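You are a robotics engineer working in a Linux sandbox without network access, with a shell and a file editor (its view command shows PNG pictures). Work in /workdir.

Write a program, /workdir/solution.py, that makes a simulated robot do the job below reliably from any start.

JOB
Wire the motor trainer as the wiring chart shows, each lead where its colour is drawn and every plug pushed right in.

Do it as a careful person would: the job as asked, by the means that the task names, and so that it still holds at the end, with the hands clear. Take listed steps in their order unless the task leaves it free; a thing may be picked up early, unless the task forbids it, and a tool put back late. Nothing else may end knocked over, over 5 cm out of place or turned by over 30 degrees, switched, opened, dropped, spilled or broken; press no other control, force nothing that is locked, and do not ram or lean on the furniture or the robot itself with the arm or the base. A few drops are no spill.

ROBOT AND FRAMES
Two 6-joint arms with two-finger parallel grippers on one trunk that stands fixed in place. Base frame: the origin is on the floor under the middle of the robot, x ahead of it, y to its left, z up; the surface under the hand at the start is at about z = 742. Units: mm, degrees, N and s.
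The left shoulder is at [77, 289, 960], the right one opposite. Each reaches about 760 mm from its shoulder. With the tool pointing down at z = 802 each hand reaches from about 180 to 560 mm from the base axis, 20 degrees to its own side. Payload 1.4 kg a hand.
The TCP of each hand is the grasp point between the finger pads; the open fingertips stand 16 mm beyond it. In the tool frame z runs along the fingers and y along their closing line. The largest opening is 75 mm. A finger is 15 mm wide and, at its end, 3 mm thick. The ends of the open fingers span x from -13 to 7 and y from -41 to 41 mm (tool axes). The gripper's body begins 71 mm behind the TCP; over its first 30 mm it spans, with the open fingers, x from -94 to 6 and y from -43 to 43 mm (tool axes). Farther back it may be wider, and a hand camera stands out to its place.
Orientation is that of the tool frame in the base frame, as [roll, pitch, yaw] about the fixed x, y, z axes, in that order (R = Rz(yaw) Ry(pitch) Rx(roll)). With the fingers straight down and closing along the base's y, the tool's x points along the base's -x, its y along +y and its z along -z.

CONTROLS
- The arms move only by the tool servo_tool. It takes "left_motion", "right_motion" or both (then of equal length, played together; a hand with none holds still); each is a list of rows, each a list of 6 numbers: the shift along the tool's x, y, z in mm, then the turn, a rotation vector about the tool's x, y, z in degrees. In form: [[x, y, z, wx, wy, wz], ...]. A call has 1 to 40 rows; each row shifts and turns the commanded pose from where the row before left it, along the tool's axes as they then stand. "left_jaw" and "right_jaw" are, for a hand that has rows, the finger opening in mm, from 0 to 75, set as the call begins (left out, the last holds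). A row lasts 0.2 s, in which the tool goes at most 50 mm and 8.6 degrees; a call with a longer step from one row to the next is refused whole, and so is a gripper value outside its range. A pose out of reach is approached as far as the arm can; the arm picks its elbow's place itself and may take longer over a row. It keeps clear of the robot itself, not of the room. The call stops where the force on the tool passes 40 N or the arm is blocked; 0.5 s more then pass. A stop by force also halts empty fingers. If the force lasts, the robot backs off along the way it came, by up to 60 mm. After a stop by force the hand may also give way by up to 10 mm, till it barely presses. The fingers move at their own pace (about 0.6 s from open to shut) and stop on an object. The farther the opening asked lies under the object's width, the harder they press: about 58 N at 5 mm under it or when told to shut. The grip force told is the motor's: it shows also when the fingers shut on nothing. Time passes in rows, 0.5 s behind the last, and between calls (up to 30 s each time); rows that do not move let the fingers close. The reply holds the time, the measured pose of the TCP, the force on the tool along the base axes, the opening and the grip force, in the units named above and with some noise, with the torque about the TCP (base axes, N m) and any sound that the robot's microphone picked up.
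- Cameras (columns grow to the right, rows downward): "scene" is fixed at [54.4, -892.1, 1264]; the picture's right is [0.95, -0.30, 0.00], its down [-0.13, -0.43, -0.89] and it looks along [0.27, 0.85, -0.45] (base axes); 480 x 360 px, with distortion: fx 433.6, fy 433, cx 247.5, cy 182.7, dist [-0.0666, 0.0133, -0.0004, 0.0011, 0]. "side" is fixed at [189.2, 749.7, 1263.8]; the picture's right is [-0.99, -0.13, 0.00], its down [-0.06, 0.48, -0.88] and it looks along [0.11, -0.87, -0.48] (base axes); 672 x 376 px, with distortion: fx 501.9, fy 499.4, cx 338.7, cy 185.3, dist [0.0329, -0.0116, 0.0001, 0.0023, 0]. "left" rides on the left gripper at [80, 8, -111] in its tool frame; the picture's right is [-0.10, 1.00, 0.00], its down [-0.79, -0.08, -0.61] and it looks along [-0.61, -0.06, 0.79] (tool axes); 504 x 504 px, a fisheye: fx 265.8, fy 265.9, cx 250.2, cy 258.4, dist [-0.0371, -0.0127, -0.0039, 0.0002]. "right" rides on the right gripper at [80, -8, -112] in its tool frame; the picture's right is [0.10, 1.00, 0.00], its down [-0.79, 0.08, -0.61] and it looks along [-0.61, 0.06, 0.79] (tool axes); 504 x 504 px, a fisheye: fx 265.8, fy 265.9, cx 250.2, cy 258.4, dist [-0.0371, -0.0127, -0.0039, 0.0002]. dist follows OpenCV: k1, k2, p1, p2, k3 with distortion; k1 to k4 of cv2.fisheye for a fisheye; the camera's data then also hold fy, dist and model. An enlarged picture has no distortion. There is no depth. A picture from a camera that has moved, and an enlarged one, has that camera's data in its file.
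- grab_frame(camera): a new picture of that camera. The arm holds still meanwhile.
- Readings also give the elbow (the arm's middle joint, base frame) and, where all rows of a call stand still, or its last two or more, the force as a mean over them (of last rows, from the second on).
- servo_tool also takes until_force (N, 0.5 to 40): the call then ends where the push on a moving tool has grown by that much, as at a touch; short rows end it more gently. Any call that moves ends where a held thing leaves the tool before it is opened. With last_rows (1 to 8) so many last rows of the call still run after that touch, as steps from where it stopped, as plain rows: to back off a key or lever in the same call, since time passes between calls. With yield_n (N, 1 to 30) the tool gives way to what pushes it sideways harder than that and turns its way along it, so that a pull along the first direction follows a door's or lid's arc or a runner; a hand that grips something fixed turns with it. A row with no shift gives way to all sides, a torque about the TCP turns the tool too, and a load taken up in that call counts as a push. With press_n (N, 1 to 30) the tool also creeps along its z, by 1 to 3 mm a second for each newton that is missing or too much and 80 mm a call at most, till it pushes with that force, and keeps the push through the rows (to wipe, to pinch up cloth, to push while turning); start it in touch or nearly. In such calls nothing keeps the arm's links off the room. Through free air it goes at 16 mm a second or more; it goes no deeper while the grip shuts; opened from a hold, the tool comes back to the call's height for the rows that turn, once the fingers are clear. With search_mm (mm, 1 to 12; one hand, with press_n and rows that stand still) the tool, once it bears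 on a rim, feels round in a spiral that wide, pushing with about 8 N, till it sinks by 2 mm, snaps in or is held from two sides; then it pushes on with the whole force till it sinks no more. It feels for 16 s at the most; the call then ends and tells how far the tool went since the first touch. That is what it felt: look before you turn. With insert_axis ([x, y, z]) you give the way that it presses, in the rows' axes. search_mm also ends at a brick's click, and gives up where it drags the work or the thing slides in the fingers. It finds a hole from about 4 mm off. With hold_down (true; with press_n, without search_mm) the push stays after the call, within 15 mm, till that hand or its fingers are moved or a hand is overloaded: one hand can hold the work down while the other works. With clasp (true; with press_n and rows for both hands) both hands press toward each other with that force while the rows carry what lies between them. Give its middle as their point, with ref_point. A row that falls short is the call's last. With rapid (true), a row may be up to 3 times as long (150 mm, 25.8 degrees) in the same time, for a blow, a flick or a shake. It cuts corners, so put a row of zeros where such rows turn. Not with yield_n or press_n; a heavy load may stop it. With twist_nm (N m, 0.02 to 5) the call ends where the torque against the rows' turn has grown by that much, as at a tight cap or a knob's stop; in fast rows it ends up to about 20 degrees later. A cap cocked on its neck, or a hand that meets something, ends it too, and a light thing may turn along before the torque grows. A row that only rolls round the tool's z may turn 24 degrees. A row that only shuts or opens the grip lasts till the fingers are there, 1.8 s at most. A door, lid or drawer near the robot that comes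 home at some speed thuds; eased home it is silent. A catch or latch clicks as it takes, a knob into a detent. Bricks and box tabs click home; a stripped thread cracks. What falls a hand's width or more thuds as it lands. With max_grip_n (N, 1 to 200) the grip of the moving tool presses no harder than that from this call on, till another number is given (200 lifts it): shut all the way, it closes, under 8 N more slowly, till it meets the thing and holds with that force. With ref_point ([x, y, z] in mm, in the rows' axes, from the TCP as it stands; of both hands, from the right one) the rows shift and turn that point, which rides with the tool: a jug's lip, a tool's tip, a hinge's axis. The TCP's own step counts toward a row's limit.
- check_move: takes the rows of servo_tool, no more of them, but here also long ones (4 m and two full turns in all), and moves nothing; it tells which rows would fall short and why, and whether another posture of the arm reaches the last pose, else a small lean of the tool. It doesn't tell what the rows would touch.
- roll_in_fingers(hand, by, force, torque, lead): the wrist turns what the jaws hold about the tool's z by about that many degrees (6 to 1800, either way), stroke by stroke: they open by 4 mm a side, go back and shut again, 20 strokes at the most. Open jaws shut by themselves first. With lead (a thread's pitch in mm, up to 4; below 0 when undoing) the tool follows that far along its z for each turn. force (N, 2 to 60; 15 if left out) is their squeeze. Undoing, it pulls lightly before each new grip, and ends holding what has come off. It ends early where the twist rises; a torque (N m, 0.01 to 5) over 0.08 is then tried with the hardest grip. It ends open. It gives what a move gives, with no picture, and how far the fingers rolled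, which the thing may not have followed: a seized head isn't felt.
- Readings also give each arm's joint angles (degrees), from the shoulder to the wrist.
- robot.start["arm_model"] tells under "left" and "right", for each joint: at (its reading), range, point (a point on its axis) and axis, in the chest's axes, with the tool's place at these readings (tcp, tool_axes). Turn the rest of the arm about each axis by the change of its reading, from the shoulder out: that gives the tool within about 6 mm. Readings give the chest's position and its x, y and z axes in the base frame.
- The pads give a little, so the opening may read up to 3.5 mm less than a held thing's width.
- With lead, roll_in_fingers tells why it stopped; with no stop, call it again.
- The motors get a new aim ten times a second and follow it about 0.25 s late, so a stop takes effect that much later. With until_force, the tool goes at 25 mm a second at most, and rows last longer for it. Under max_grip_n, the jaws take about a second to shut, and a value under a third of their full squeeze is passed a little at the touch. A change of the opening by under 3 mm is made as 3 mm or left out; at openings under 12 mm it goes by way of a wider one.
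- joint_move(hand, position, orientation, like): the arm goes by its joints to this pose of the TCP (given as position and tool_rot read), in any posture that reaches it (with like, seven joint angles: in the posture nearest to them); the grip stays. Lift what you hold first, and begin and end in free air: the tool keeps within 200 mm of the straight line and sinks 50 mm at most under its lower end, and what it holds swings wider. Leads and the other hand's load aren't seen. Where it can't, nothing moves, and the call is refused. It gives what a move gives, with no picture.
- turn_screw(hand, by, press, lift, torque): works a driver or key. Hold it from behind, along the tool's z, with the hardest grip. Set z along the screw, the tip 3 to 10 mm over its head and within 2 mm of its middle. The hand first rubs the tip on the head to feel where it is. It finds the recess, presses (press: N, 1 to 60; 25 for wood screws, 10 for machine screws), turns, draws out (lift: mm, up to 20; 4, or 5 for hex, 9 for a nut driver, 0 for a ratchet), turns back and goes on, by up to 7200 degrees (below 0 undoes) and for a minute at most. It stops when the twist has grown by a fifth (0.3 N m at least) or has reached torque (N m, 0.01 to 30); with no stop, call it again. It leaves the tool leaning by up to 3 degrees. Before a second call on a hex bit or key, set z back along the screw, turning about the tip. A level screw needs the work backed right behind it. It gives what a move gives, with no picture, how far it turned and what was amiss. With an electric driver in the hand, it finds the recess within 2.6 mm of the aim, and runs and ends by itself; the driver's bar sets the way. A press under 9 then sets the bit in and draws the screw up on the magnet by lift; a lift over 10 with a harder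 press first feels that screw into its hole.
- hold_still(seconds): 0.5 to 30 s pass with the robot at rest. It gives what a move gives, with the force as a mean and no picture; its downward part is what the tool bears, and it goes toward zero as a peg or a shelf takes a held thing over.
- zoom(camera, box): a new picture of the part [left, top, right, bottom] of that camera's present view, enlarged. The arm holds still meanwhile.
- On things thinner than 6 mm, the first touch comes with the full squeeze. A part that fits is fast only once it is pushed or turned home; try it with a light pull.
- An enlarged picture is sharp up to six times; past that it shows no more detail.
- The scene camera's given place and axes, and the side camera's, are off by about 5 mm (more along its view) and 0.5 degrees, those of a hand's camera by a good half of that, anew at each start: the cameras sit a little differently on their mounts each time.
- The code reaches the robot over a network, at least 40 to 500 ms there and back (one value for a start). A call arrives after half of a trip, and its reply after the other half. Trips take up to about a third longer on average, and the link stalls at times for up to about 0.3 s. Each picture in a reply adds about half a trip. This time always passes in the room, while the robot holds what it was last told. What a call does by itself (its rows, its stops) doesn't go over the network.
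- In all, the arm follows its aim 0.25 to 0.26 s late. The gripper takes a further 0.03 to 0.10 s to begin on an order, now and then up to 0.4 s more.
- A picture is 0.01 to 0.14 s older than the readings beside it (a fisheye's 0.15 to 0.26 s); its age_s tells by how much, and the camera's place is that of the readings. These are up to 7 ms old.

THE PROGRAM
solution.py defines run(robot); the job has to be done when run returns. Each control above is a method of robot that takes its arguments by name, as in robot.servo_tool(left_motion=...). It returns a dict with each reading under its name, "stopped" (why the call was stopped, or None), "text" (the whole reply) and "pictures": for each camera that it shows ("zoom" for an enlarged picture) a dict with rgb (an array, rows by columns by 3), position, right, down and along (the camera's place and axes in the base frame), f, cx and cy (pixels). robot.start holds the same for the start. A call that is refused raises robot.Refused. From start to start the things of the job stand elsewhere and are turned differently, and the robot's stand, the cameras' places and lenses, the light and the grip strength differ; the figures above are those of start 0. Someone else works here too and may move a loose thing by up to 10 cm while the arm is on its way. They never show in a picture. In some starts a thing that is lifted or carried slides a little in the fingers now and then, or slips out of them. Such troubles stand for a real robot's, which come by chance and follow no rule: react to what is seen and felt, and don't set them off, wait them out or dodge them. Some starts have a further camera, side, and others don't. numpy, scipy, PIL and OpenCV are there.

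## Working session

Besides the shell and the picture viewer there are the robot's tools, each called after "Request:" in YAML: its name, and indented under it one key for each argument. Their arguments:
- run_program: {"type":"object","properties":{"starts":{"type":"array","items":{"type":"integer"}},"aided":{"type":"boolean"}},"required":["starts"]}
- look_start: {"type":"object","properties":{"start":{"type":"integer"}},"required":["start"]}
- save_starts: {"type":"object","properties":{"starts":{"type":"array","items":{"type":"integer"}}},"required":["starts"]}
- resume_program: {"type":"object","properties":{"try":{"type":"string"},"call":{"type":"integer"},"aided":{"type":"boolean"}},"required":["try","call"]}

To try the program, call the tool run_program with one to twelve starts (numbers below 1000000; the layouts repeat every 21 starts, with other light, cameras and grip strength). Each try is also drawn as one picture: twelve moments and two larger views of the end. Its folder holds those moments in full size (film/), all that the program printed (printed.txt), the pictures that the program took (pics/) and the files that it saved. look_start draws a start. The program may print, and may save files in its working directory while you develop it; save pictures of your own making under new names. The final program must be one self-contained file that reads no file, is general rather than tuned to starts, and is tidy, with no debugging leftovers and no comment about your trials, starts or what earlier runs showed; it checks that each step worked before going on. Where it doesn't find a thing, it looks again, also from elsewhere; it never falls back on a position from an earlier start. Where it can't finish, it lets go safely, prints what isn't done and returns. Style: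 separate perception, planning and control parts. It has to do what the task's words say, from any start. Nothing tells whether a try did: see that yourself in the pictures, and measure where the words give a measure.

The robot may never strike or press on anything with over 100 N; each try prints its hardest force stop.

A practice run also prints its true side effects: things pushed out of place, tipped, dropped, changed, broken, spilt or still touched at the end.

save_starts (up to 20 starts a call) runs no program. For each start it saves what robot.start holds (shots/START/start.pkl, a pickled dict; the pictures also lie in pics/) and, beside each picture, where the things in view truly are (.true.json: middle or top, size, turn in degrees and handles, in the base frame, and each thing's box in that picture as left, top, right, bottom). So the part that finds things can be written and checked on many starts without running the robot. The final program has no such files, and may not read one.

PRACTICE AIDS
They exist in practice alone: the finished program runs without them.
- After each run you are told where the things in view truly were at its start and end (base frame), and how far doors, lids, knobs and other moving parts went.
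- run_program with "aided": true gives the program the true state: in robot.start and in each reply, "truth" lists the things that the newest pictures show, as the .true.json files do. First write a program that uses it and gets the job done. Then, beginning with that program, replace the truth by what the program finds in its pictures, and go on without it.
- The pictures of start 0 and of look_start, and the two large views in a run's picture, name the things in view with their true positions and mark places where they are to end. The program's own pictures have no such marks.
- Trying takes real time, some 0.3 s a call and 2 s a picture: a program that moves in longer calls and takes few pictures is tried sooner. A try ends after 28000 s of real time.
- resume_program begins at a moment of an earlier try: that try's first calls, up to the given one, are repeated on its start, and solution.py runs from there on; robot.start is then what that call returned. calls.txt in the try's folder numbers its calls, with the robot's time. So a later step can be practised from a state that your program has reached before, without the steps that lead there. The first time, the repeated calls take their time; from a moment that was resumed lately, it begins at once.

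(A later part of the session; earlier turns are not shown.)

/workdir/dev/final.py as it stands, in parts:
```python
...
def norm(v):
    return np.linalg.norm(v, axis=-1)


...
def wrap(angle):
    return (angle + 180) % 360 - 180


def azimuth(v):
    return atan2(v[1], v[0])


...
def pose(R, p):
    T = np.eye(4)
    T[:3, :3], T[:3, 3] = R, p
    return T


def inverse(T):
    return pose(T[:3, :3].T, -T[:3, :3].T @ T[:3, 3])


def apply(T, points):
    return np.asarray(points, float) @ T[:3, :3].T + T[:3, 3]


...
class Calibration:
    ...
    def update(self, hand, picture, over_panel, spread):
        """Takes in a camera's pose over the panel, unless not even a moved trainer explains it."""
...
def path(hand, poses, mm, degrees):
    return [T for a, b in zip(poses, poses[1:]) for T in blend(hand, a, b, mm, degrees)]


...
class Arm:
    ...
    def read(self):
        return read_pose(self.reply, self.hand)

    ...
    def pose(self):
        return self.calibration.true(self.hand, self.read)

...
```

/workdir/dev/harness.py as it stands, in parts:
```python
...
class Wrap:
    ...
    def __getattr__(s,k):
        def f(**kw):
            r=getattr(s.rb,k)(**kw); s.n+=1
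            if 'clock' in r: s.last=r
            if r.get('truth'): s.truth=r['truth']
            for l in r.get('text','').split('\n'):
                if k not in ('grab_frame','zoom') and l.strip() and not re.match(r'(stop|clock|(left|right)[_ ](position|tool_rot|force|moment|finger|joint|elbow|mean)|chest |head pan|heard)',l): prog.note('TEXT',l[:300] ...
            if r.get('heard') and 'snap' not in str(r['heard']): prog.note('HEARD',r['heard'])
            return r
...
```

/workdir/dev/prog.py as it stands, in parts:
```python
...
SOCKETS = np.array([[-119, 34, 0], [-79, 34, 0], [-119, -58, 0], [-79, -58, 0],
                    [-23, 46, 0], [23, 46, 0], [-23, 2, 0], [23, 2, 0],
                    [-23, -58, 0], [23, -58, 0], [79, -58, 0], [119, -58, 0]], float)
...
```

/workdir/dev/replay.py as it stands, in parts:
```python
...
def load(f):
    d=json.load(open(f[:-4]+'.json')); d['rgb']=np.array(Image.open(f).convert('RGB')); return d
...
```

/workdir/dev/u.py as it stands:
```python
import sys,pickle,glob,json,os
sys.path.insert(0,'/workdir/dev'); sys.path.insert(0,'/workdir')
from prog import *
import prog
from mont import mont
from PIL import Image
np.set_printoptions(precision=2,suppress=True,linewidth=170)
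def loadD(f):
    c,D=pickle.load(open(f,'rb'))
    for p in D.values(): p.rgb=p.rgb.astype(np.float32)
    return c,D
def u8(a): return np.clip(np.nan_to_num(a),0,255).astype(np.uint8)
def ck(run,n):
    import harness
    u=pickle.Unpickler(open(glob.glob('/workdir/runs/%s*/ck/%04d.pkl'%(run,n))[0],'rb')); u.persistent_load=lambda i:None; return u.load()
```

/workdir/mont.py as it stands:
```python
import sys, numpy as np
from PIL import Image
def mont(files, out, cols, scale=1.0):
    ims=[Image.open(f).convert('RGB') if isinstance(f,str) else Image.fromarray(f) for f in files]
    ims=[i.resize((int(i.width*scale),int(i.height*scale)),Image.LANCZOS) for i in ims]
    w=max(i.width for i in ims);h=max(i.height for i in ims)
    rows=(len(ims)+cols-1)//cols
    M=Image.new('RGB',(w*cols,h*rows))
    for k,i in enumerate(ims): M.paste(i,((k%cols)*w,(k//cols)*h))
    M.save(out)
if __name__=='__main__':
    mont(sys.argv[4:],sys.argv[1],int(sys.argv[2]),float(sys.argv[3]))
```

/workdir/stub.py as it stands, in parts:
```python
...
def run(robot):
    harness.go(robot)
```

```bash
cd /workdir && cat > dev/t75.py <<'E'
from u import *
import re,harness
rows=[]
for d in sorted(glob.glob('/workdir/runs/03[3-8]_start*')):
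    if not os.path.exists(d+'/log.txt') or 'from' in os.path.basename(d): continue
    L=open(d+'/log.txt').read().split('\n'); cur=None; panel=None; fs=sorted(glob.glob(d+'/ck/*.pkl'))
    if len(fs)<10: continue
    try:
        u=pickle.Unpickler(open(fs[3],'rb')); u.persistent_load=lambda i:None; job=u.load()
    except Exception: continue
    P=job.calibration.panel
    for l in L:
        m=re.match(r' *(\d+) == plug (\w+) t=\d+ (\{.*\})',l)
        if m or '== review' in l or '== draw' in l:
            if cur and 'F' in cur: 
                cur['post']=True
            if m: 
                pl=eval(m[3]); t=[s for s in pl if pl[s]==m[2]]; nxt=dict(run=os.path.basename(d),n=int(m[1]),colour=m[2],tether=t[0] if t else None,ev=[])
            continue
        m=re.match(r' *\d+ +grasp (\w+) \[(.*)\] jaw \S+ swing (\S+) cost (\S+) facing (\S+)',l)
        if m:
            cur=nxt; rows.append(cur); cur.update(hand=m[1],p=np.array(m[2].split(),float),swing=float(m[3]),f0=wrap(float(m[5])),P=P); continue
        if cur is None: continue
        m=re.search(r'holds .* facing (\S+)',l)
        if m: cur['F']=float(m[1])
        m=re.search(r'== present \w+ (\d+)',l)
        if m: cur['socket']=int(m[1])
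        m=re.search(r'MOVED \[(.*)\]',l)
        if m: cur['ev'].append('M%d'%norm(np.array(m[1].split(),float)[:2]))
        if 'HEARD pop' in l and not any('U' in e for e in cur['ev']): cur['ev'].append('pop')
        if 'UNPLUG' in l or 'REPIVOT' in l or 'TOW' in l: cur['ev'].append('U')
        if 'STOP' in l and 'force' in l: cur['ev'].append('stop')
out=[]
for r in rows:
    if r['tether'] is None or 'F' not in r or 'socket' not in r: continue
    t=apply(r['P'],SOCKETS[r['tether']]); s=apply(r['P'],SOCKETS[r['socket']])
    ex=r['f0']+(0 if r['swing']>0 else 180); a0=azimuth(t-r['p']); a1=azimuth(t-s)
    w=wrap(a0-ex)+wrap(a1-a0)-(r['F']-r['f0'])
    out.append((abs(w),r))
    r['w']=w
out.sort(key=lambda o:-o[0])
print(len(out))
for w,r in out:
    ev=[e for e in r['ev'] if e!='U']
    if w>215 or any(e[0] in 'Mp' for e in ev): print(r['run'][:3],r['run'][-3:],r['n'],r['colour'],r['socket'],'sw',round(r['swing']),'f0',round(r['f0']),'F',round(r['F']),'w',round(r['w']),r['ev'])
print(np.histogram([w for w,r in out if r['swing']>0],range(0,401,50))[0],np.histogram([w for w,r in out if r['swing']<0],range(0,401,50))[0])
E
cd dev && python3 t75.py; cd ..; grep -h STOP runs/03[68]_start*/log.txt | sed -E 's/^ *[0-9]+ //; s/\[.*//; s/[0-9.]+ N//; s/(left|right) //' | cut -c1-90 | sort | uniq -c | sort -rn | head
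```

```text
144
036 127 534 green 3 sw -37 f0 -106 F 143 w -422 []
038 148 460 green 3 sw -36 f0 -110 F 143 w -422 []
036 134 388 green 3 sw -57 f0 -88 F 155 w -420 []
038 147 74 red 4 sw -48 f0 77 F -132 w 417 []
038 150 376 green 3 sw -51 f0 -52 F 140 w -414 []
038 153 89 red 4 sw -47 f0 84 F -122 w 394 []
038 158 705 yellow 8 sw -50 f0 60 F -125 w 390 []
036 134 161 black 6 sw -52 f0 28 F -141 w 386 []
036 133 160 black 6 sw -47 f0 40 F -140 w 382 []
036 139 161 black 6 sw -45 f0 59 F -140 w 377 []
038 151 341 black 6 sw -46 f0 80 F -85 w 327 []
036 138 544 blue 10 sw -42 f0 65 F 136 w -316 ['pop', 'U']
038 153 455 green 9 sw -38 f0 -96 F 134 w -314 ['stop', 'pop', 'U', 'U', 'stop']
038 153 931 blue 10 sw -51 f0 -79 F 129 w -309 ['pop', 'U']
038 153 845 blue 10 sw -46 f0 -23 F 129 w -309 ['pop', 'U']
038 156 79 red 4 sw -46 f0 50 F -28 w 307 []
038 155 184 black 6 sw -47 f0 94 F -61 w 306 []
036 136 211 black 6 sw -63 f0 41 F -62 w 303 []
036 131 85 red 4 sw -44 f0 78 F -1 w 286 []
038 152 427 green 3 sw -44 f0 -25 F 22 w -284 []
036 131 581 green 3 sw -45 f0 -48 F -9 w -254 []
036 137 212 red 4 sw -48 f0 -35 F 19 w 252 []
038 147 711 orange 7 sw 78 f0 58 F 133 w -247 []
036 135 172 black 6 sw -46 f0 42 F 0 w 243 []
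036 136 68 red 4 sw 91 f0 1 F -137 w 235 []
038 157 96 red 4 sw 93 f0 -4 F -137 w 235 []
038 156 188 black 6 sw -43 f0 87 F 10 w 233 []
036 131 212 black 6 sw -43 f0 52 F 16 w 232 []
038 152 228 black 6 sw -50 f0 61 F 16 w 232 []
036 133 69 red 4 sw 58 f0 2 F -126 w 225 []
038 154 462 green 3 sw 82 f0 64 F 48 w 224 []
036 135 69 red 4 sw -45 f0 123 F 56 w 224 []
036 133 387 green 3 sw 85 f0 66 F 49 w 223 []
036 138 75 red 4 sw 41 f0 8 F -127 w 219 []
036 126 74 red 4 sw 80 f0 -77 F -112 w 217 []
036 130 601 orange 7 sw 88 f0 110 F 27 w 213 ['M29']
036 139 507 blue 10 sw -42 f0 -21 F 21 w -201 ['pop', 'U']
036 131 476 green 9 sw -43 f0 -58 F 21 w -201 ['stop', 'pop', 'U']
038 158 373 black 1 sw -48 f0 -65 F 5 w -185 ['M4', 'pop', 'U']
036 137 70 red 0 sw -49 f0 -27 F 28 w 152 ['pop', 'U']
038 149 643 orange 7 sw 87 f0 28 F 104 w 129 ['pop', 'M23', 'pop', 'U', 'stop']
038 154 202 black 6 sw 81 f0 -27 F -60 w 122 ['M4']
036 127 72 red 0 sw 85 f0 -54 F -120 w 120 ['stop', 'pop', 'U']
038 151 816 orange 7 sw -49 f0 -16 F 127 w -67 ['M18']
036 135 650 orange 7 sw -47 f0 12 F 123 w -63 ['M6', 'M5', 'M8', 'M7', 'M36']
038 151 154 red 0 sw -51 f0 -160 F -125 w -55 ['pop', 'U']
038 152 618 orange 7 sw -49 f0 -40 F 99 w -33 ['M18']
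036 131 427 green 9 sw 82 f0 58 F 21 w -21 ['pop', 'U']
036 135 450 blue 5 sw -42 f0 -18 F 22 w 9 ['M6']
036 138 705 orange 7 sw -43 f0 -12 F 54 w -2 ['M9', 'M35']
[ 4 10 11  2 14  0  0  0] [29 34  6  4  8  4  8  5]
      5 STOP stopped in row 5 (right hand): the arm was blocked; the commanded pose is now the mea
      3 STOP stopped in row 9 (left hand): the arm was blocked; the commanded pose is now the meas
      3 STOP stopped in row 7 (right hand): the arm was blocked; the commanded pose is now the mea
      3 STOP stopped in row 10 (left hand): the arm was blocked; the commanded pose is now the mea
      2 STOP stopped in row 6 (left hand): the held thing left the tool; the commanded pose is now
      2 STOP stopped in row 2 (left hand): the held thing left the tool; the commanded pose is now
      2 STOP stopped in row 1 (right hand): the force on the tool passed its limit at  (the readin
      2 STOP None 
      1 STOP stopped in row 9 (right hand): the held thing left the tool; the commanded pose is no
      1 STOP stopped in row 9 (left hand): the held thing left the tool; the commanded pose is now
```

```bash
cd /workdir && F='desc|grey|held|pitches|scan|fits|hover|line|lean|rise'; ./lg 038_start151 854 865 | grep -vE "$F" | cut -c1-110; echo; ./lg 036_start138 705 790 | grep -vE "$F" | cut -c1-110 | head -50; echo;  ./lg 036_start130 601 640 | grep -vE "$F" | cut -c1-110 | head -24
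```

```text
 854 holds 4.75 for 19.32 facing 126.78 [-2.3 -0.1 -8.9] sure 1.0
 854 PIVOT 4.75 to 20 [180.4 0. 41.9]
 857 loose 11.5 7.3
 858 push 1.5 lag -0.48 [1.5 2.3 2. 0. -0.6 0.4] [1.6 -2.6 0.3]
 859 push 1.41 lag -0.39 [1.5 2.5 2. 0. -0.6 0.5] [1.3 -1.7 -1.1]
 860 push 1.34 lag -0.49 [1.5 2.5 2.1 0. -0.6 0.5] [-1. -2.6 -0.3]
 861 push 1.25 lag -0.39 [1.6 2.5 2. 0. -0.6 0.5] [-0.2 -1.8 -0.5]
 865 MOVED [-15.3 11.2 -7. ] 1

 705 == plug orange t=1169 {0: 'red', 4: 'red', 1: 'black', 6: 'black', 2: 'yellow', 8: 'yellow', 9: 'green', 
 709 grasp right [353.8 -264.3 758.1] jaw 28.0 swing -42.67 cost 1.0 facing -12.04
 716 down [1. 0.3 -1.2] [0.7 0. 1.3]
 718 shut [-0.5 -0.2 -2.6] 10.8 56.3
 719 == picked orange t=1191 {0: 'red', 4: 'red', 1: 'black', 6: 'black', 2: 'yellow', 8: 'yellow', 9: 'green'
 719 PIVOT -42.67 to 20 [180.1 40. 41. ]
 722 loose 11.5 6.0
 723 push 1.5 lag -4.67 [-4.5 -2.2 2.3 0.7 -0.9 -0.2] [-0.3 -1.3 -1. ]
 724 push 0.66 lag -1.91 [-1. -1. 4. 0.2 0.4 -0.3] [0.8 1. 0.2]
 725 push 0.31 lag 1.38 [3.1 -0.1 3.1 0. 1. 0.2] [1. 0. 0.]
 726 push 0.56 lag -0.23 [1.4 -0.4 2. 0.4 1.1 -0.3] [1.2 0.9 -0.1]
 731 holds 49.85 for 20.36 facing 134.16 [-0.2 -0.2 2.8] sure 0.65
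 734 holds 23.42 for 20.36 facing 54.16 [-3.3 -0.1 -14. ] sure 0.9
 734 == present orange 7 t=1218 {0: 'red', 4: 'red', 1: 'black', 6: 'black', 2: 'yellow', 8: 'yellow', 9: 'gre
 742 tip [-1.1 0.5 -7.9] [0.6 -0.3 4.4] [-0. 1. 1. 1. -0. -0.] None
 743 tip [-1.8 -0.1 -13.6] [-1.3 -0.9 12.6] [-0. 3. 2. 3. -0. -0.] None
 744 tip [-2.8 -0.3 -18.6] [0.9 -0.1 16.3] [-0. 4. 3. 5. 0. -0.] snap
 750 == review t=1238 {0: 'red', 4: 'red', 1: 'black', 6: 'black', 2: 'yellow', 8: 'yellow', 9: 'green', 3: 'g
 788 REVIEW {4: [(1.1967154925269092, True), (1.6292349061336715, True), (-1.24374567264773, True)], 11: [(2.1

 601 == plug orange t=977 {0: 'red', 4: 'red', 1: 'black', 6: 'black', 2: 'yellow', 8: 'yellow', 9: 'green', 3
 605 grasp right [464.1 -289.4 758.4] jaw 28.0 swing 87.54 cost 2.62 facing -249.81
 612 down [1.2 -0.2 -0.8] [0. -0.8 0.9]
 614 shut [-0.3 -0.7 -2.4] 11.1 60.0
 615 == picked orange t=1003 {0: 'red', 4: 'red', 1: 'black', 6: 'black', 2: 'yellow', 8: 'yellow', 9: 'green'
 615 PIVOT 87.54 to 20 [176.7 20. 42.7]
 618 loose 11.7 7.3
 619 push 1.5 lag 3.99 [-2.4 0. 3.6 -0.1 -0.1 0. ] [0.4 -2.3 0.9]
 620 push 2.22 lag -1.05 [1. -0.2 -0.2 -0.1 0.4 -0.2] [-1.2 -1.7 -0.3]
 621 push 2.03 lag 0.04 [1. -0.3 2.6 0.1 -0.4 -0. ] [2.3 -0.4 -1. ]
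 622 push 2.04 lag 3.12 [-2.4 -2.6 5.1 0.7 -1.2 -0.2] [0.6 -1.1 -0.9]
 623 push 2.6 lag 1.41 [-0.8 -3. 4.2 0.5 -0.7 -0.5] [2.7 -2.1 -2.1]
 624 push 2.85 lag -5.14 [5. -7. 1. 1.3 0.1 -1.1] [-1.8 -0.8 0.3]
 630 holds 21.23 for 15.0 facing 126.86 [6.5 -0.2 -2.9] sure 1.0
 630 == present orange 7 t=1037 {0: 'red', 4: 'red', 1: 'black', 6: 'black', 2: 'yellow', 8: 'yellow', 9: 'gre
 638 tip [1.3 -2.1 0.4] [-1.9 -1. 7.9] [0. 2. 0. -1. 0. 0.] None
 639 MISSED [1.8 1.1 0.5]
```

```bash
cd /workdir && cat > dev/t76.py <<'E'
from u import *
job=ck('038_start152',676); h=job.hands['right']; room=job.room
print(apply(inverse(room.calibration.panel),h.pose[:3,3]),SOCKETS)
E
cd dev; python3 t76.py | tr '\n' ' '; cd ..; ./lg 036_start135 650 800 | grep -E "MOVED|PIVOT|holds|SETB|STOP|grasp|MISSED|SEATED" | cut -c1-110
```

```text
[ 17.  -55.4  59.3] [[-119.   34.    0.]  [ -79.   34.    0.]  [-119.  -58.    0.]  [ -79.  -58.    0.]  [ -23.   46.    0.]  [  23.   46.    0.]  [ -23.    2.    0.]  [  23.    2.    0.]  [ -23.  -58.    0.]  [  23.  -58.    0.]  [  79.  -58.    0.]  [ 119.  -58.    0.]]  653 MOVED [4. -1.9 -1.4] 6
 654 grasp right [455.1 -255.6 752.8] jaw 21.6 swing -47.14 cost 3.96 facing 11.77
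 664 PIVOT -47.14 to 20 [180.1 -30. 41. ]
 677 holds 15.49 for 17.66 facing 123.37 [-2.7 -0.1 -12.8] sure 0.99
 693 SEATED orange 7 snap True rise -1.07 True []
 733 STOP right stopped in row 5 (right hand): the arm was blocked; the commanded pose is now the measured one
 737 MOVED [-5.5 3.9 0.7] 11
 738 SEATED blue 5 snap False rise 2.55 True [('T', 4.0)]
 740 MOVED [-3.1 -4.8 -0.9] 1
 752 STOP right stopped in row 7 (right hand): the arm was blocked; the commanded pose is now the measured one
 757 SEATED blue 5 snap False rise 9.2 True [('T', 4.0)]
 763 MOVED [8.4 -2.2 -0.2] 0
 799 STOP right stopped in row 7 (right hand): the arm was blocked; the commanded pose is now the measured one
```

```bash
cd /workdir && for d in runs/03[68]_start*; do grep -E "holds|PIVOT|SETB|SEATED|grasp|STOP|MISSED" $d/log.txt | awk -v r=${d: -12} '/holds/ && ($3<-60 || $3>75){f=8; print "--",r; print p2; print p1} f>0{print; f--} {p2=p1; p1=$0}' | sed -E 's/  */ /g; s/stopped in row.*hand\): //' | cut -c1-100; done | head -75
```

```text
-- 038_start152
 100 holds 5.07 for 34.39 facing -0.89 [ 2.5 0.2 -17.3] sure 0.42
 103 holds 4.93 for 34.39 facing -40.9 [ 2. -0. -16.6] sure 0.4
 106 holds 78.25 for 34.39 facing -60.91 [-6. -0.2 -7.5] sure 0.42
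 106 SETBACK the plug can't be made out in the fingers
 115 grasp left [504.1 154. 767.2] jaw 28.0 swing 84.84 cost 2.62 facing -54.29
 125 PIVOT 84.84 to 36 [-170.9 -8.5 43.3]
 138 holds 26.08 for 35.82 facing 9.08 [ 4.6 -0.1 -7. ] sure 0.82
 141 holds 26.55 for 26.08 facing -20.92 [ 5.1 -0. -7.2] sure 1.0
 150 MISSED [-1.1 1.9 1.7]
 169 SEATED red 4 snap True rise 0.58 True [('T', 0.0)]
```

```bash
cd /workdir && for s in 038_start151 038_start153 038_start157 036_start144; do echo "-- $s"; ./sm $s | sed -E 's/\|[a-z]{3}@[0-9]+ S/S/g' | cut -c1-1500; done; cat sm
```

```text
-- 038_start151
## 038_start151 |red@25 h20 S0(None) |red@69 h-7? h-26? h24? h-7? h8? h-2? h-7? h-25? <149 !! pin doesn't find its socket> |red@154 <170 !! plug isn't where it was seen> <181 HEARD pop> TOW h19 M M M S0 |red@239 h19 h37 S4 |bla@296 h19 S1 |bla@341 h19 h0 h14 h15 h16 S6 |yel@418 h22 S2 |yel@461 h16? h17? h17? S8 |gre@510 h15 S9 |gre@557 h4 h21? h28? h7? UNPLUG h7 h6? h7? M S3 |blu@659 h11 M S10 |blu@723 h11 h11 S5(None) |ora@771 h12 S11(None) |ora@816 h-2 h5 MOVED[-15.3 11.2 -7. ] 1 h7 M S7 <911 REVIEW {}> <912 END real 3632 cpu 109>
-- 038_start153
## 038_start153 |red@25 h21? h19 M S0 |red@89 h19 S4 |bla@131 h18 S1 |bla@176 <209 !! no loose black plug is in sigh> <219 REVIEW {6: [(None, False), (None, Fals> <231 HEARD pop> TOW h19 S1(None) |bla@256 h12 S6 |yel@306 h26 S2 |yel@352 h26? h26 M S8 |gre@411 h17 S9 |gre@455 h10 <489 stop the force on the tool > <489 !! arm met something on its way> |gre@494 <501 !! green plug can't be reached> <511 HEARD pop> TOW h18 S9 |gre@536 <560 !! no loose green plug is in sigh> <569 REVIEW {3: [(None, False), (None, Fals> <581 HEARD pop> TOW <583 stop the force on the tool > <583 !! arm met something on its way> |gre@588 h16 S9 |gre@632 <658 !!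 no loose green plug is in sigh> <667 REVIEW {3: [(None, False), (None, Fals> <678 HEARD pop> TOW h20 S9 |gre@703 <727 !! no loose green plug is in sigh> <736 REVIEW {3: [(None, False), (None, Fals> <749 HEARD pop> TOW h15 <761 !! arm is held back> |blu@766 h30? h28 M M M S10 |blu@845 <853 !! arm is held back> |blu@853 <857 !! blue plug can't be reached> <868 HEARD pop> TOW h21 M M S10 |blu@914 <929 !! plug isn't between fingers> |blu@931 h-16? h-14? h-24? h-33? h-16? h-34? h-16? h-33? <1006 !! pin doesn't find its socket> <1023 HEARD pop> TOW h35 S10 |blu@1050 ... <1057 END real 4412 cpu 172>
-- 038_start157
## 038_start157 |red@25 h22 S0(None) |red@72 <93 stop the held thing left th> <93 !! plug isn't between fingers> |red@96 h25 S4 |bla@143 h34? h20? S1 |bla@194 <204 !! black plug can't be reached> <215 HEARD pop> TOW <217 stop the force on the tool > <217 !! arm met something on its way> |bla@222 MOVED[-4.7 19.4 3.9] 1 <269 !! no loose black plug is in sigh> <280 REVIEW {1: [(None, False), (None, Fals> |bla@280 <303 !! plug isn't between fingers> |bla@305 <350 !! plug isn't between fingers> |bla@352 <408 !! no loose black plug is in sigh> <419 REVIEW {1: [(None, False), (None, Fals> |bla@419 <469 !! no loose black plug is in sigh> <480 REVIEW {1: [(None, False), (None, Fals> |yel@480 h29 S2 |yel@523 <547 !! no loose yellow plug is in sig> <557 REVIEW {8: [(None, False), (None, Fals> <570 HEARD pop> TOW MOVED[ 1.4 1.7 -1.1] 0 h23 S2 |yel@595 h-17? h-15? h-14? h-15? h-14? h-15? h3? h-15? <669 !! pin doesn't find its socket> |yel@674 h23 S8 |gre@717 h17 S9 |gre@764 h12 M S3(None) |blu@820 h15 S10 |blu@864 h17 S5 |ora@914 <919 !! orange plug can't be reached> |ora@919 <923 !! orange plug can't be reached> |ora@923 ... <927 END real 3021 cpu 233>
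-- 036_start144
## 036_start144 |red@25 h-13? h-11? h-26? h-14? h-10? h-6? h28? h-18? h-4? h-5? <119 !! pin doesn't find its socket> |red@124 h12 h17 S0 |red@180 h2? h1? h9? <212 !! plug can't be made out in fing> |red@217 h28 S4 |bla@265 <303 !! no loose black plug is in sigh> <316 REVIEW {1: [(None, False), (None, Fals> |bla@316 <359 !! no loose black plug is in sigh> <372 REVIEW {1: [(None, False), (None, Fals> |bla@372 <407 !! no loose black plug is in sigh> <420 REVIEW {1: [(None, False), (None, Fals> |bla@420 <459 !! no loose black plug is in sigh> <472 REVIEW {1: [(None, False), (None, Fals> |bla@472 <512 !! no loose black plug is in sigh> <525 REVIEW {1: [(None, False), (None, Fals> |bla@525 <560 !! no loose black plug is in sigh> <560 END real 1583 cpu 165>
#!/usr/bin/env python3
# sm RUN [maxevents]: digest of each start of a run
import sys,glob,re,os
M=int(sys.argv[2]) if len(sys.argv)>2 else 12
for d in sorted(glob.glob('/workdir/runs/%s*'%sys.argv[1]),key=lambda d:int(d.split('start')[1])):
    if not os.path.exists(d+'/log.txt'): continue
    out=[];ev=0;n=0
    for l in open(d+'/log.txt'):
        w=l.split()
        if not w: continue
        s=None
        if w[0].isdigit() and len(w)>1:
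            k=w[1]
            if k=='==' and w[2]=='plug': s='|%s@%s'%(w[3][:3],w[0])
            elif k=='SEATED': s='S%s%s%s'%(w[3],'' if w[5]=='True' else '!','' if w[7]!='None' and float(w[7])<1.5 else '(%s)'%w[7])+''.join('[T%s]'%x for x in re.findall(r"'T', (-?[\d.]+)",l) if abs(float(x))>0.5)
            elif k=='holds': s='h%d%s'%(round(float(w[2])),'?' if float(w[-1])<0.8 else '')
            elif k=='TEXT': s='<%s TEXT %s>'%(w[0],l.split('(',1)[-1][:50].strip())
            elif k=='MISSED': s='M'
            elif k in('TURN','TOW','REPIVOT','UNPLUG'): s=k
            elif k=='MOVED': s='MOVED%s'%re.sub(r'\s+',' ',l.split('MOVED')[1].strip())
            elif k=='STOP': s='<%s stop %s>'%(w[0],re.sub(r'.*?hand\): ','',l.strip())[:22])
            elif k in('SETBACK','HEARD','REVIEW','END','GIVEUP'):
                t=re.sub(r'\s+',' ',l.strip()).replace('the ','')[:42]; s='<%s>'%t.replace('SETBACK ','!! '); ev+=k=='SETBACK'
                if k=='END' and ev>M: out.append('... '+s)
        elif 'Error' in l or l.startswith('prog.'): out.append('<<%s>>'%l.strip()[:100])
        if s and ev<=M: out.append(s)
    print('##',os.path.basename(d),' '.join(out))
```

```bash
cd /workdir && for x in "038_start151 69 149" "038_start153 931 1006" "038_start157 595 669" "036_start144 25 119" "038_start151 557 600"; do set -- $x; echo "-- $1"; ./lg $1 $2 $3 | grep -E "grasp|shut|REGRIP|PIVOT|holds|loose" | sed -E 's/facing [-0-9.]+ //' | cut -c1-75 | head -7; done
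```

```text
-- 038_start151
 73 grasp left [296.3 48. 756. ] jaw 32.05 swing -57.56 cost 3.89 facing -1
 82 shut [-0.2 1.1 -3.3] 10.5 55.3
 88 REGRIP [-2.3 -1.2 -7.5] 10.8
 89 PIVOT -57.56 to 32 [-182. -80. 39.3]
 92 loose 11.9 8.1
 101 holds -6.86 for 33.25 [-2.9 -0.4 -13.2] sure 0.45
 104 holds -25.71 for 33.25 [-2.7 0.4 -2.6] sure 0.4
-- 038_start153
 935 grasp right [315.5 -203.1 748.9] jaw 28.0 swing -50.56 cost 1.15 facin
 943 reshut 13.9
 945 shut [0.1 -0.1 -0.5] 11.2 51.1
 946 PIVOT -50.56 to 20 [180.1 -40. 41. ]
 949 loose 12.2 6.7
 958 holds -15.55 for 25.0 [1.7 -1.2 6.2] sure 0.49
 961 holds -13.89 for 25.0 [1.6 -1.2 7.1] sure 0.56
-- 038_start157
 599 grasp left [336. 306.5 750. ] jaw 28.0 swing -46.12 cost 1.12 facing 3
 608 shut [-0.8 2.1 -1.8] 11.1 50.1
 609 PIVOT -46.12 to 16 [-179.4 -10. 41.5]
 612 loose 11.8 6.0
 621 holds -17.05 for 21.0 [0.1 2.3 -1. ] sure 0.26
 624 holds -15.24 for 21.0 [-0.1 1.1 4.2] sure 0.43
 624 PIVOT -45.0 to 16 [-179.4 -10. 41.5]
-- 036_start144
 34 grasp left [359.3 264.8 753.8] jaw 28.0 swing -44.83 cost 1.12 facing -
 43 shut [-1. -0.5 -2.9] 10.6 51.9
 44 PIVOT -44.83 to 20 [-180.1 -0. 41. ]
 47 loose 11.4 7.2
 56 holds -12.76 for 18.72 [-0.2 -0.3 -18.4] sure 0.47
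 59 holds -10.64 for 18.72 [-5. -0.1 -4.2] sure 0.52
 59 PIVOT -45.0 to 20 [-180.1 20. 41. ]
-- 038_start151
 561 grasp right [402. -254.1 770.4] jaw 29.88 swing -40.78 cost 1.65 facin
 570 shut [-0.8 -0.1 -3.9] 11.5 60.0
 571 PIVOT -40.78 to 12 [178.7 -50. 41.9]
 574 loose 11.5 7.5
 585 holds 3.66 for 10.41 [-3.5 -0.3 -3.2] sure 1.0
 585 PIVOT 3.66 to 12 [177.2 -60. 37.4]
 588 loose 11.5 7.2
```

```bash
cd /workdir && ./hp 4 440 038_start151:100 038_start151:103 038_start153:957 038_start153:960 038_start157:620 038_start157:623 036_start144:55 036_start144:58 038_start152:99 038_start152:105 038_start153:486 038_start157:203
```

```text
(no output)
```

View /workdir/v/a.png

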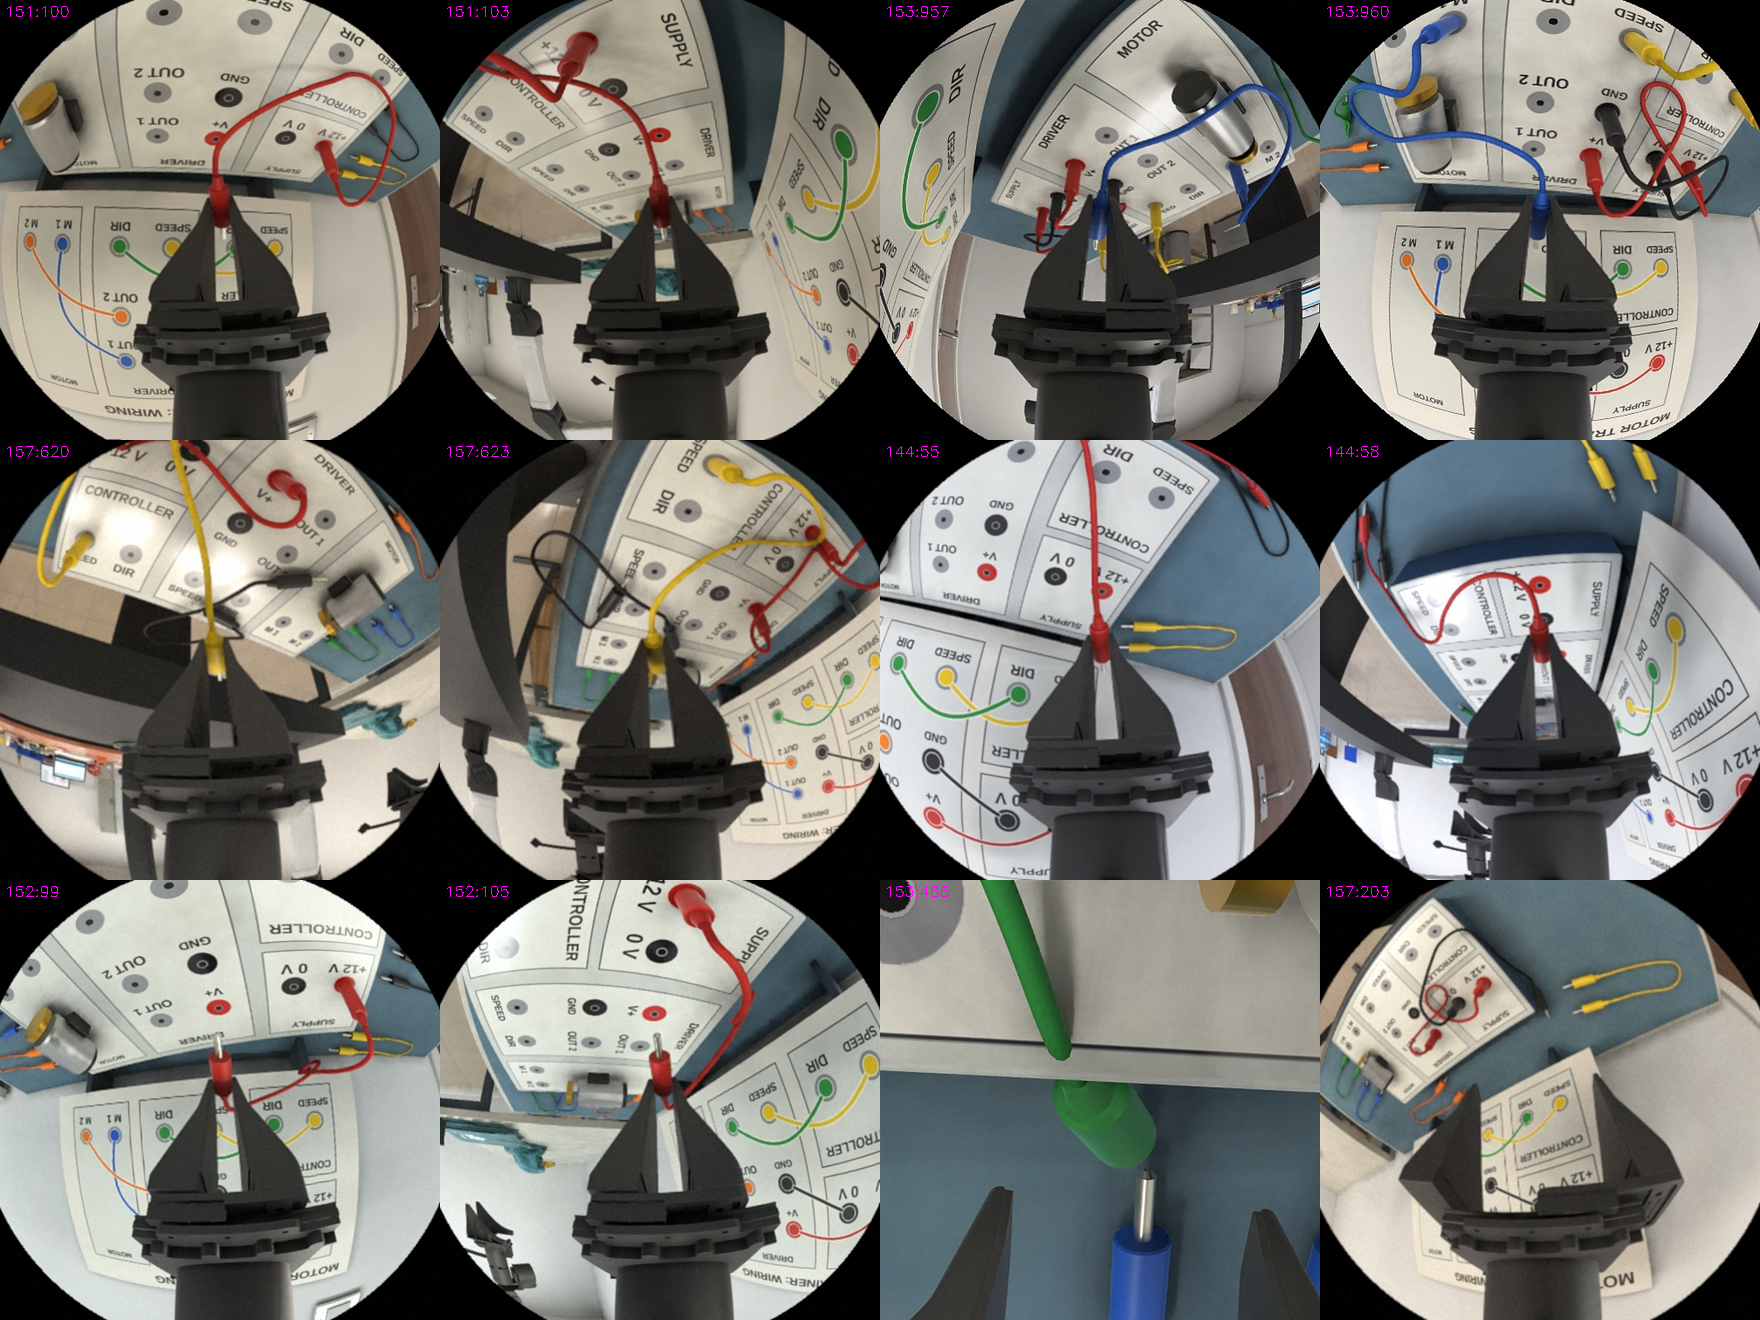

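```bash
cd /workdir && for f in runs/0[23]*_start*/log.txt; do grep -E "PIVOT|holds|SETB|SEATED" $f | awk -v r=${f:5:12} '/PIVOT -45.0 /{if(!a){a=1; s=r" "$1}} a&&/holds/{s=s" "int($3)"/"$NF} a&&/SETB|SEATED/{print s,$2; a=0}'; done | cut -c1-130; grep -n "PINCH\b.*=\|PINCH_BEHIND_MIDDLE *=\|^TIP\|SURE_FIT *=" src/*.py | head; sed -n '/^def find_lying_plugs/,/^def refine_lying/p' src/d_plugs.py | head -70
```

```text
026_start109 247 SETBACK
032_start120 575 43/0.46442306 -15/0.5082945 41/0.49275342 10/0.3935502 0/0.52969474 SETBACK
032_start122 402 -14/0.45606387 -16/0.4587696 -13/0.41 -13/0.4805254 -13/0.44 -28/0.54 -13/0.5 -13/0.46 SETBACK
032_start123 193 -31/0.63 -31/0.68 -15/0.5507117 -30/0.29 -28/0.5968159 -23/0.25 -16/0.5601766 -31/0.44 SETBACK
036_start144 59 -25/0.43 -14/0.56 -10/0.48 -6/0.47 27/0.2 -17/0.35 -4/0.48 -5/0.45 SETBACK
038_start150 726 31/1.0 SEATED
038_start151 104 24/0.28 -7/0.49 8/0.4 -1/0.51 -6/0.39 -25/0.47 SETBACK
038_start153 961 -24/0.4 -33/0.65 -15/0.43 -33/0.64 -15/0.39 -33/0.58 SETBACK
038_start155 702 -10/0.47 14/0.64 14/0.67 SEATED
038_start157 624 -14/0.26 -15/0.57 -13/0.29 -15/0.43 3/0.38 -15/0.43 SETBACK
038_start158 349 15/0.61 15/0.53 15/0.52 SETBACK
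src/d_plugs.py:7:TIP = np.array([0.0, 0.0, 31.0])
src/d_plugs.py:146:SURE_FIT = 0.8
src/d_plugs.py:254:PINCH = np.array([2.0, 0.0, 12.0])  # where a plug's axis passes between the pads, in the tool frame
src/d_plugs.py:255:PINCH_BEHIND_MIDDLE = 8.0
def find_lying_plugs(picture, colour, around, reach, hidden):
    """Plugs that lie on the level of a point, best first, each with a score of up to about 1.

    hidden lists the corners of convex things that are not to be searched.
    """
    grid = plane_grid(reach, reach, 1.0) + around
    pixels = picture.project(grid)
    usable = np.uint8(picture.shows(pixels) & clear_of_fingers(apply(inverse(picture.pose), grid)))
    eye = picture.pose[:3, 3]
    for corners in hidden:
        shadow = eye + (corners - eye) * ((around[2] - eye[2]) / np.minimum(corners[:, 2:] - eye[2], -20))
        cv2.fillConvexPoly(usable, cv2.convexHull(np.int32(shadow[:, :2] - around[:2] + reach)), 0)
    balanced = np.float32(np.nan_to_num(sample(picture.rgb, pixels)) / picture.neutral)
    alike = np.float32(likeness(cv2.GaussianBlur(balanced, (0, 0), 0.8), colour))
    disc = cv2.getStructuringElement(cv2.MORPH_ELLIPSE, (7, 7))
    thick = cv2.morphologyEx(cv2.blur(alike, (3, 3)), cv2.MORPH_OPEN, disc)
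    light = balanced.min(-1)
    glint = np.clip((light - cv2.morphologyEx(light, cv2.MORPH_OPEN, np.ones((9, 9)))) / 0.25, 0, 1)
    maps = np.pad(np.dstack([thick, alike, glint]), ((34, 33), (34, 33), (0, 0)), "edge")
    middles = (cv2.blur(thick, (9, 9)) > 0.6) & (cv2.blur(thick, (31, 31)) < 0.72)
    middles &= cv2.erode(usable, disc, iterations=2) > 0
    found = []
    for left, top, width, height, _ in cv2.connectedComponentsWithStats(np.uint8(middles))[2][1:]:
        patch = maps[top:top + height + 67, left:left + width + 67]
        scores = np.array([cv2.matchTemplate(patch, template, cv2.TM_CCORR) for _, template in PLUG_TEMPLATES])
        scores *= middles[top:top + height, left:left + width]
        places = grid[top:top + height, left:left + width]
        while scores.max() > 0.5:
            turn, row, column = np.unravel_index(scores.argmax(), scores.shape)
            found.append((float(scores.max()), lying_plug(places[row, column], PLUG_TEMPLATES[turn][0])))
            scores[:, norm(places - places[row, column]) < 22] = 0
    return sorted(found, key=lambda entry: -entry[0])


def outline(picture, plug, profile, spacing):
    """Points along the outline of a turned shape, in the plug's frame, and their normals."""
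    points = (profile[:, None, 1:] * RING + profile[:, None, :1] * UP).reshape(-1, 3)
    pixels = picture.project(apply(plug, points))
    hull = cv2.convexHull(np.float32(pixels), returnPoints=False)[:, 0]
    hull = np.r_[hull, hull[0]]
    length = np.r_[0, np.cumsum(norm(np.diff(pixels[hull], axis=0)))]
    at = np.arange(0, length[-1], spacing)
    edge = unit(np.diff(pixels[hull], axis=0))[np.searchsorted(length, at, "right") - 1]
    return (np.stack([np.interp(at, length, points[hull, i]) for i in range(3)], 1),
            edge[:, ::-1] * [1, -1], np.float32(pixels[hull]))


def plug_edges(picture, plug, colour, reach, rear):
    """Looks across a plug's expected outline, from its tip back to z = rear, for the true one."""
    scale = picture.focal[0] / norm(plug[:3, 3] - picture.pose[:3, 3])
    body, body_normals, hull = outline(picture, plug, BODY_PROFILE, 0.5 * scale)
    pin, pin_normals, _ = outline(picture, plug, PIN_PROFILE, 0.4 * scale)
    keep = body[:, 2] >= min(rear, body[:, 2].max())
    shown = np.array([cv2.pointPolygonTest(hull, tuple(pixel), True) < -0.7 * scale
                      for pixel in picture.project(apply(plug, pin))])
    points, normals = np.r_[body[keep], pin[shown]], np.r_[body_normals[keep], pin_normals[shown]]
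    on_body = np.arange(len(points)) < keep.sum()
    pixels, step = picture.project(apply(plug, points)), 0.5
    span, pad = max(2.0, reach * scale), max(6, round(1.4 * scale / step))
    across = step * np.arange(-round(span / step) - pad, round(span / step) + pad + 1)
    smooth = cv2.GaussianBlur(picture.rgb, (0, 0), 1.0) / np.float32(picture.neutral)
    profile = np.nan_to_num(sample(smooth, pixels[:, None] + across[:, None] * normals[:, None]))

    def at(values, offset):
        return values[:, pad + offset:values.shape[1] - pad + offset]

    change = norm(at(profile, 2) - at(profile, -2)) / 0.08
    alike = likeness(profile, colour)
    leaves = np.clip(0.3 + at(alike, -pad) - at(alike, pad), 0, 1)
    strength = np.tanh(change) * np.where(on_body[:, None], leaves, 0.7 - 0.5 * at(alike, -pad))
```

```bash
cd /workdir && ./lg 038_start157 217 352 | grep -E "scan black|fits|grasp|hover|shut|SETB" | sed -E 's/[()]//g' | cut -c1-150 | head -50; sed -n '/^def refine_lying_plug/,/^def /p' src/d_plugs.py
```

```text
 217 SETBACK the arm met something on its way
 225 scan black [0.62, [201., 113.], -75, 0.59, [200., 136.], 82, 0.55, [202., 72.], 82, 0.5, [418., 217.], 150]
 226 fits black [[201., 113., 747.], -88, -3, 0.29]
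 228 scan black [1.06, [435., 214.], -22]
 229 fits black [[433., 216., 751.], -20, 8, 0.59]
 231 scan black [0.77, [441., 211.], -22, 0.61, [375., 218.], -105]
 233 fits black [[436., 211., 750.], -15, 14, 0.35, [369., 212., 770.], 53, 65, 0.39]
 235 scan black []
 235 fits black []
 237 scan black [0.76, [429., 218.], 150]
 238 fits black [[427., 214., 761.], -9, 37, 0.33]
 240 scan black []
 240 fits black []
 242 scan black [0.54, [433., 217.], 142]
 242 fits black []
 244 scan black [1.03, [386., 196.], 135, 0.89, [351., -28.], 180, 0.75, [197., -28.], -8, 0.75, [197., -28.], -8]
 246 fits black [[388., 194., 798.], 133, 2, 0.29, [349., -18., 811.], -24, 35, 0.57]
 249 scan black [0.59, [215., -104.], 7, 0.55, [218., -53.], -45, 0.51, [338., 73.], 7]
 249 fits black []
 251 scan black [0.55, [337., 70.], 7, 0.54, [508., -126.], -105, 0.51, [211., -78.], 60]
 251 fits black []
 253 scan black [0.6, [406., -422.], -173, 0.53, [187., -220.], 7, 0.52, [428., -422.], 150, 0.5, [195., -152.], -45]
 253 fits black []
 255 scan black [0.65, [469., -421.], 30]
 256 fits black [[461., -416., 756.], -13, 20, 0.31]
 258 scan black [0.81, [191., -328.], -8, 0.61, [196., -205.], 53, 0.55, [401., -421.], 150, 0.5, [196., -137.], -53]
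 260 fits black [[192., -328., 752.], -2, 12, 0.71, [192., -206., 751.], 47, 14, 0.3]
 262 scan black [0.68, [244., -457.], -22, 0.68, [244., -457.], -22, 0.54, [226., -444.], 98, 0.54, [226., -444.], 98]
 262 fits black []
 264 scan black []
 264 fits black []
 266 scan black []
 266 fits black []
 268 scan black [0.86, [301., -435.], -15, 0.72, [201., -408.], -158, 0.72, [360., -432.], -158, 0.6, [323., -430.], 38]
 269 fits black [[197., -407., 748.], 1, 0, 0.25]
 269 SETBACK no loose black plug is in sight
 282 scan black [0.92, [437., 210.], -22, 0.59, [415., 212.], -150]
 283 fits black [[432., 210., 756.], -13, 24, 0.66]
 285 scan black [1.17, [435., 210.], -22]
 286 fits black [[434., 210., 748.], -20, 2, 0.65]
 286 grasp left [434.3 210.2 748.1] jaw 38.99 swing -57.15 cost 8.38 facing 9.86
 289 hover [-0.5 -0. -0.3 0.8 -1.9 0. ] 0.36 0.73
 292 hover [0.2 2.1 0.1 -0.4 -3. 0. ] 0.52 0.9
 295 hover [0.6 0.9 -6.4 -3.3 1.9 0. ] 0.29 0.21
 301 shut [20.5 -4.4 5.2] 0.0 9.5
 303 SETBACK the plug isn't between the fingers
 308 scan black [0.89, [434., 207.], -22, 0.64, [573., 205.], -98]
 310 fits black [[434., 208., 746.], -26, 2, 0.6, [568., 206., 751.], 81, 12, 0.38]
 312 scan black [0.76, [428., 211.], -22]
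 313 fits black [[432., 207., 747.], -26, 1, 0.51]
def refine_lying_plug(picture, rough, colour):
    """Fits a plug found on the table to a close picture, trying both ways round and several slopes."""
    alike, fits = likeness_map(picture, colour), []
    for reverse, pitch in itertools.product((0, 180), (0, 12, 24, 36, 48, 60)):
        flats = [lying_plug(rough[:3, 3], azimuth(rough[:3, 2]) + reverse + turn) @ pose(np.eye(3), [0, y, z])
                 for turn in (-16, -8, 0, 8, 16) for y in (-2, 0, 2) for z in (-3, 0, 3)]
        plug = max((resting_plug(picture.pose[:3, 3], flat, pitch) for flat in flats),
                   key=lambda plug: outline_contrast(picture, alike, plug, -16))
        fit = fit_plug([picture], plug, colour, [1.5, 3, 3, 8, 4], reaches=(2, 1.2, 0.8, 0.5))
        fit.surprise += pitch / 10 + reverse / 90 + 12 * max(0.0, cable_at_tip(picture, fit.plug, colour))
        fits.append(fit)
    note("    pitches", [(round(pitch_of(f.plug)), round(f.body, 2), round(f.pin, 2)) for f in fits])  #dev
    return max(fits, key=lambda fit: fit.body + fit.pin / 4 - fit.surprise / 50)


def find_plug_near(picture, plug, colour):
```

```bash
cd /workdir && cat > hq <<'E'
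#!/usr/bin/env python3
# hq COLS SIZE run:call ... : picture taken BY that call (log numbering)
import sys,subprocess
a=[x.rsplit(':',1)[0]+':%d'%(int(x.rsplit(':',1)[1])) for x in sys.argv[3:]]
subprocess.run(['./hp',*sys.argv[1:3],*a])
E
cat pic.py | head -20; ./hp 4 470 038_start157:228 038_start157:229 038_start157:244 038_start157:245 038_start157:246 038_start157:289 038_start153:497 038_start153:558
```

```text
import sys,glob,os
from mont import mont
def files(run):
    d=sorted(glob.glob('/workdir/runs/%s*'%run))[0]
    calls=[int(l.split()[0]) for l in open(d+'/calls.txt') if l.split()[0].isdigit() and ('grab_frame' in l or 'zoom' in l)]
    P=sorted([f for f in glob.glob(d+'/pics/*.png') if int(os.path.basename(f).split('_')[0])>0],key=lambda f:int(os.path.basename(f).split('_')[0]))
    n=min(len(calls),len(P)); return dict(zip(calls[-n:],P[-n:]))
if __name__=='__main__':
    F=files(sys.argv[1]); from PIL import Image; import numpy as np
    ims=[]
    for c in sys.argv[4:]:
        k=max(x for x in F if x<=int(c)); im=Image.open(F[k]).convert('RGB'); s=int(sys.argv[3]); ims.append(np.array(im.resize((s,s*im.height//im.width),Image.LANCZOS)))
    mont(ims,'/workdir/v/a.png',int(sys.argv[2]))
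```

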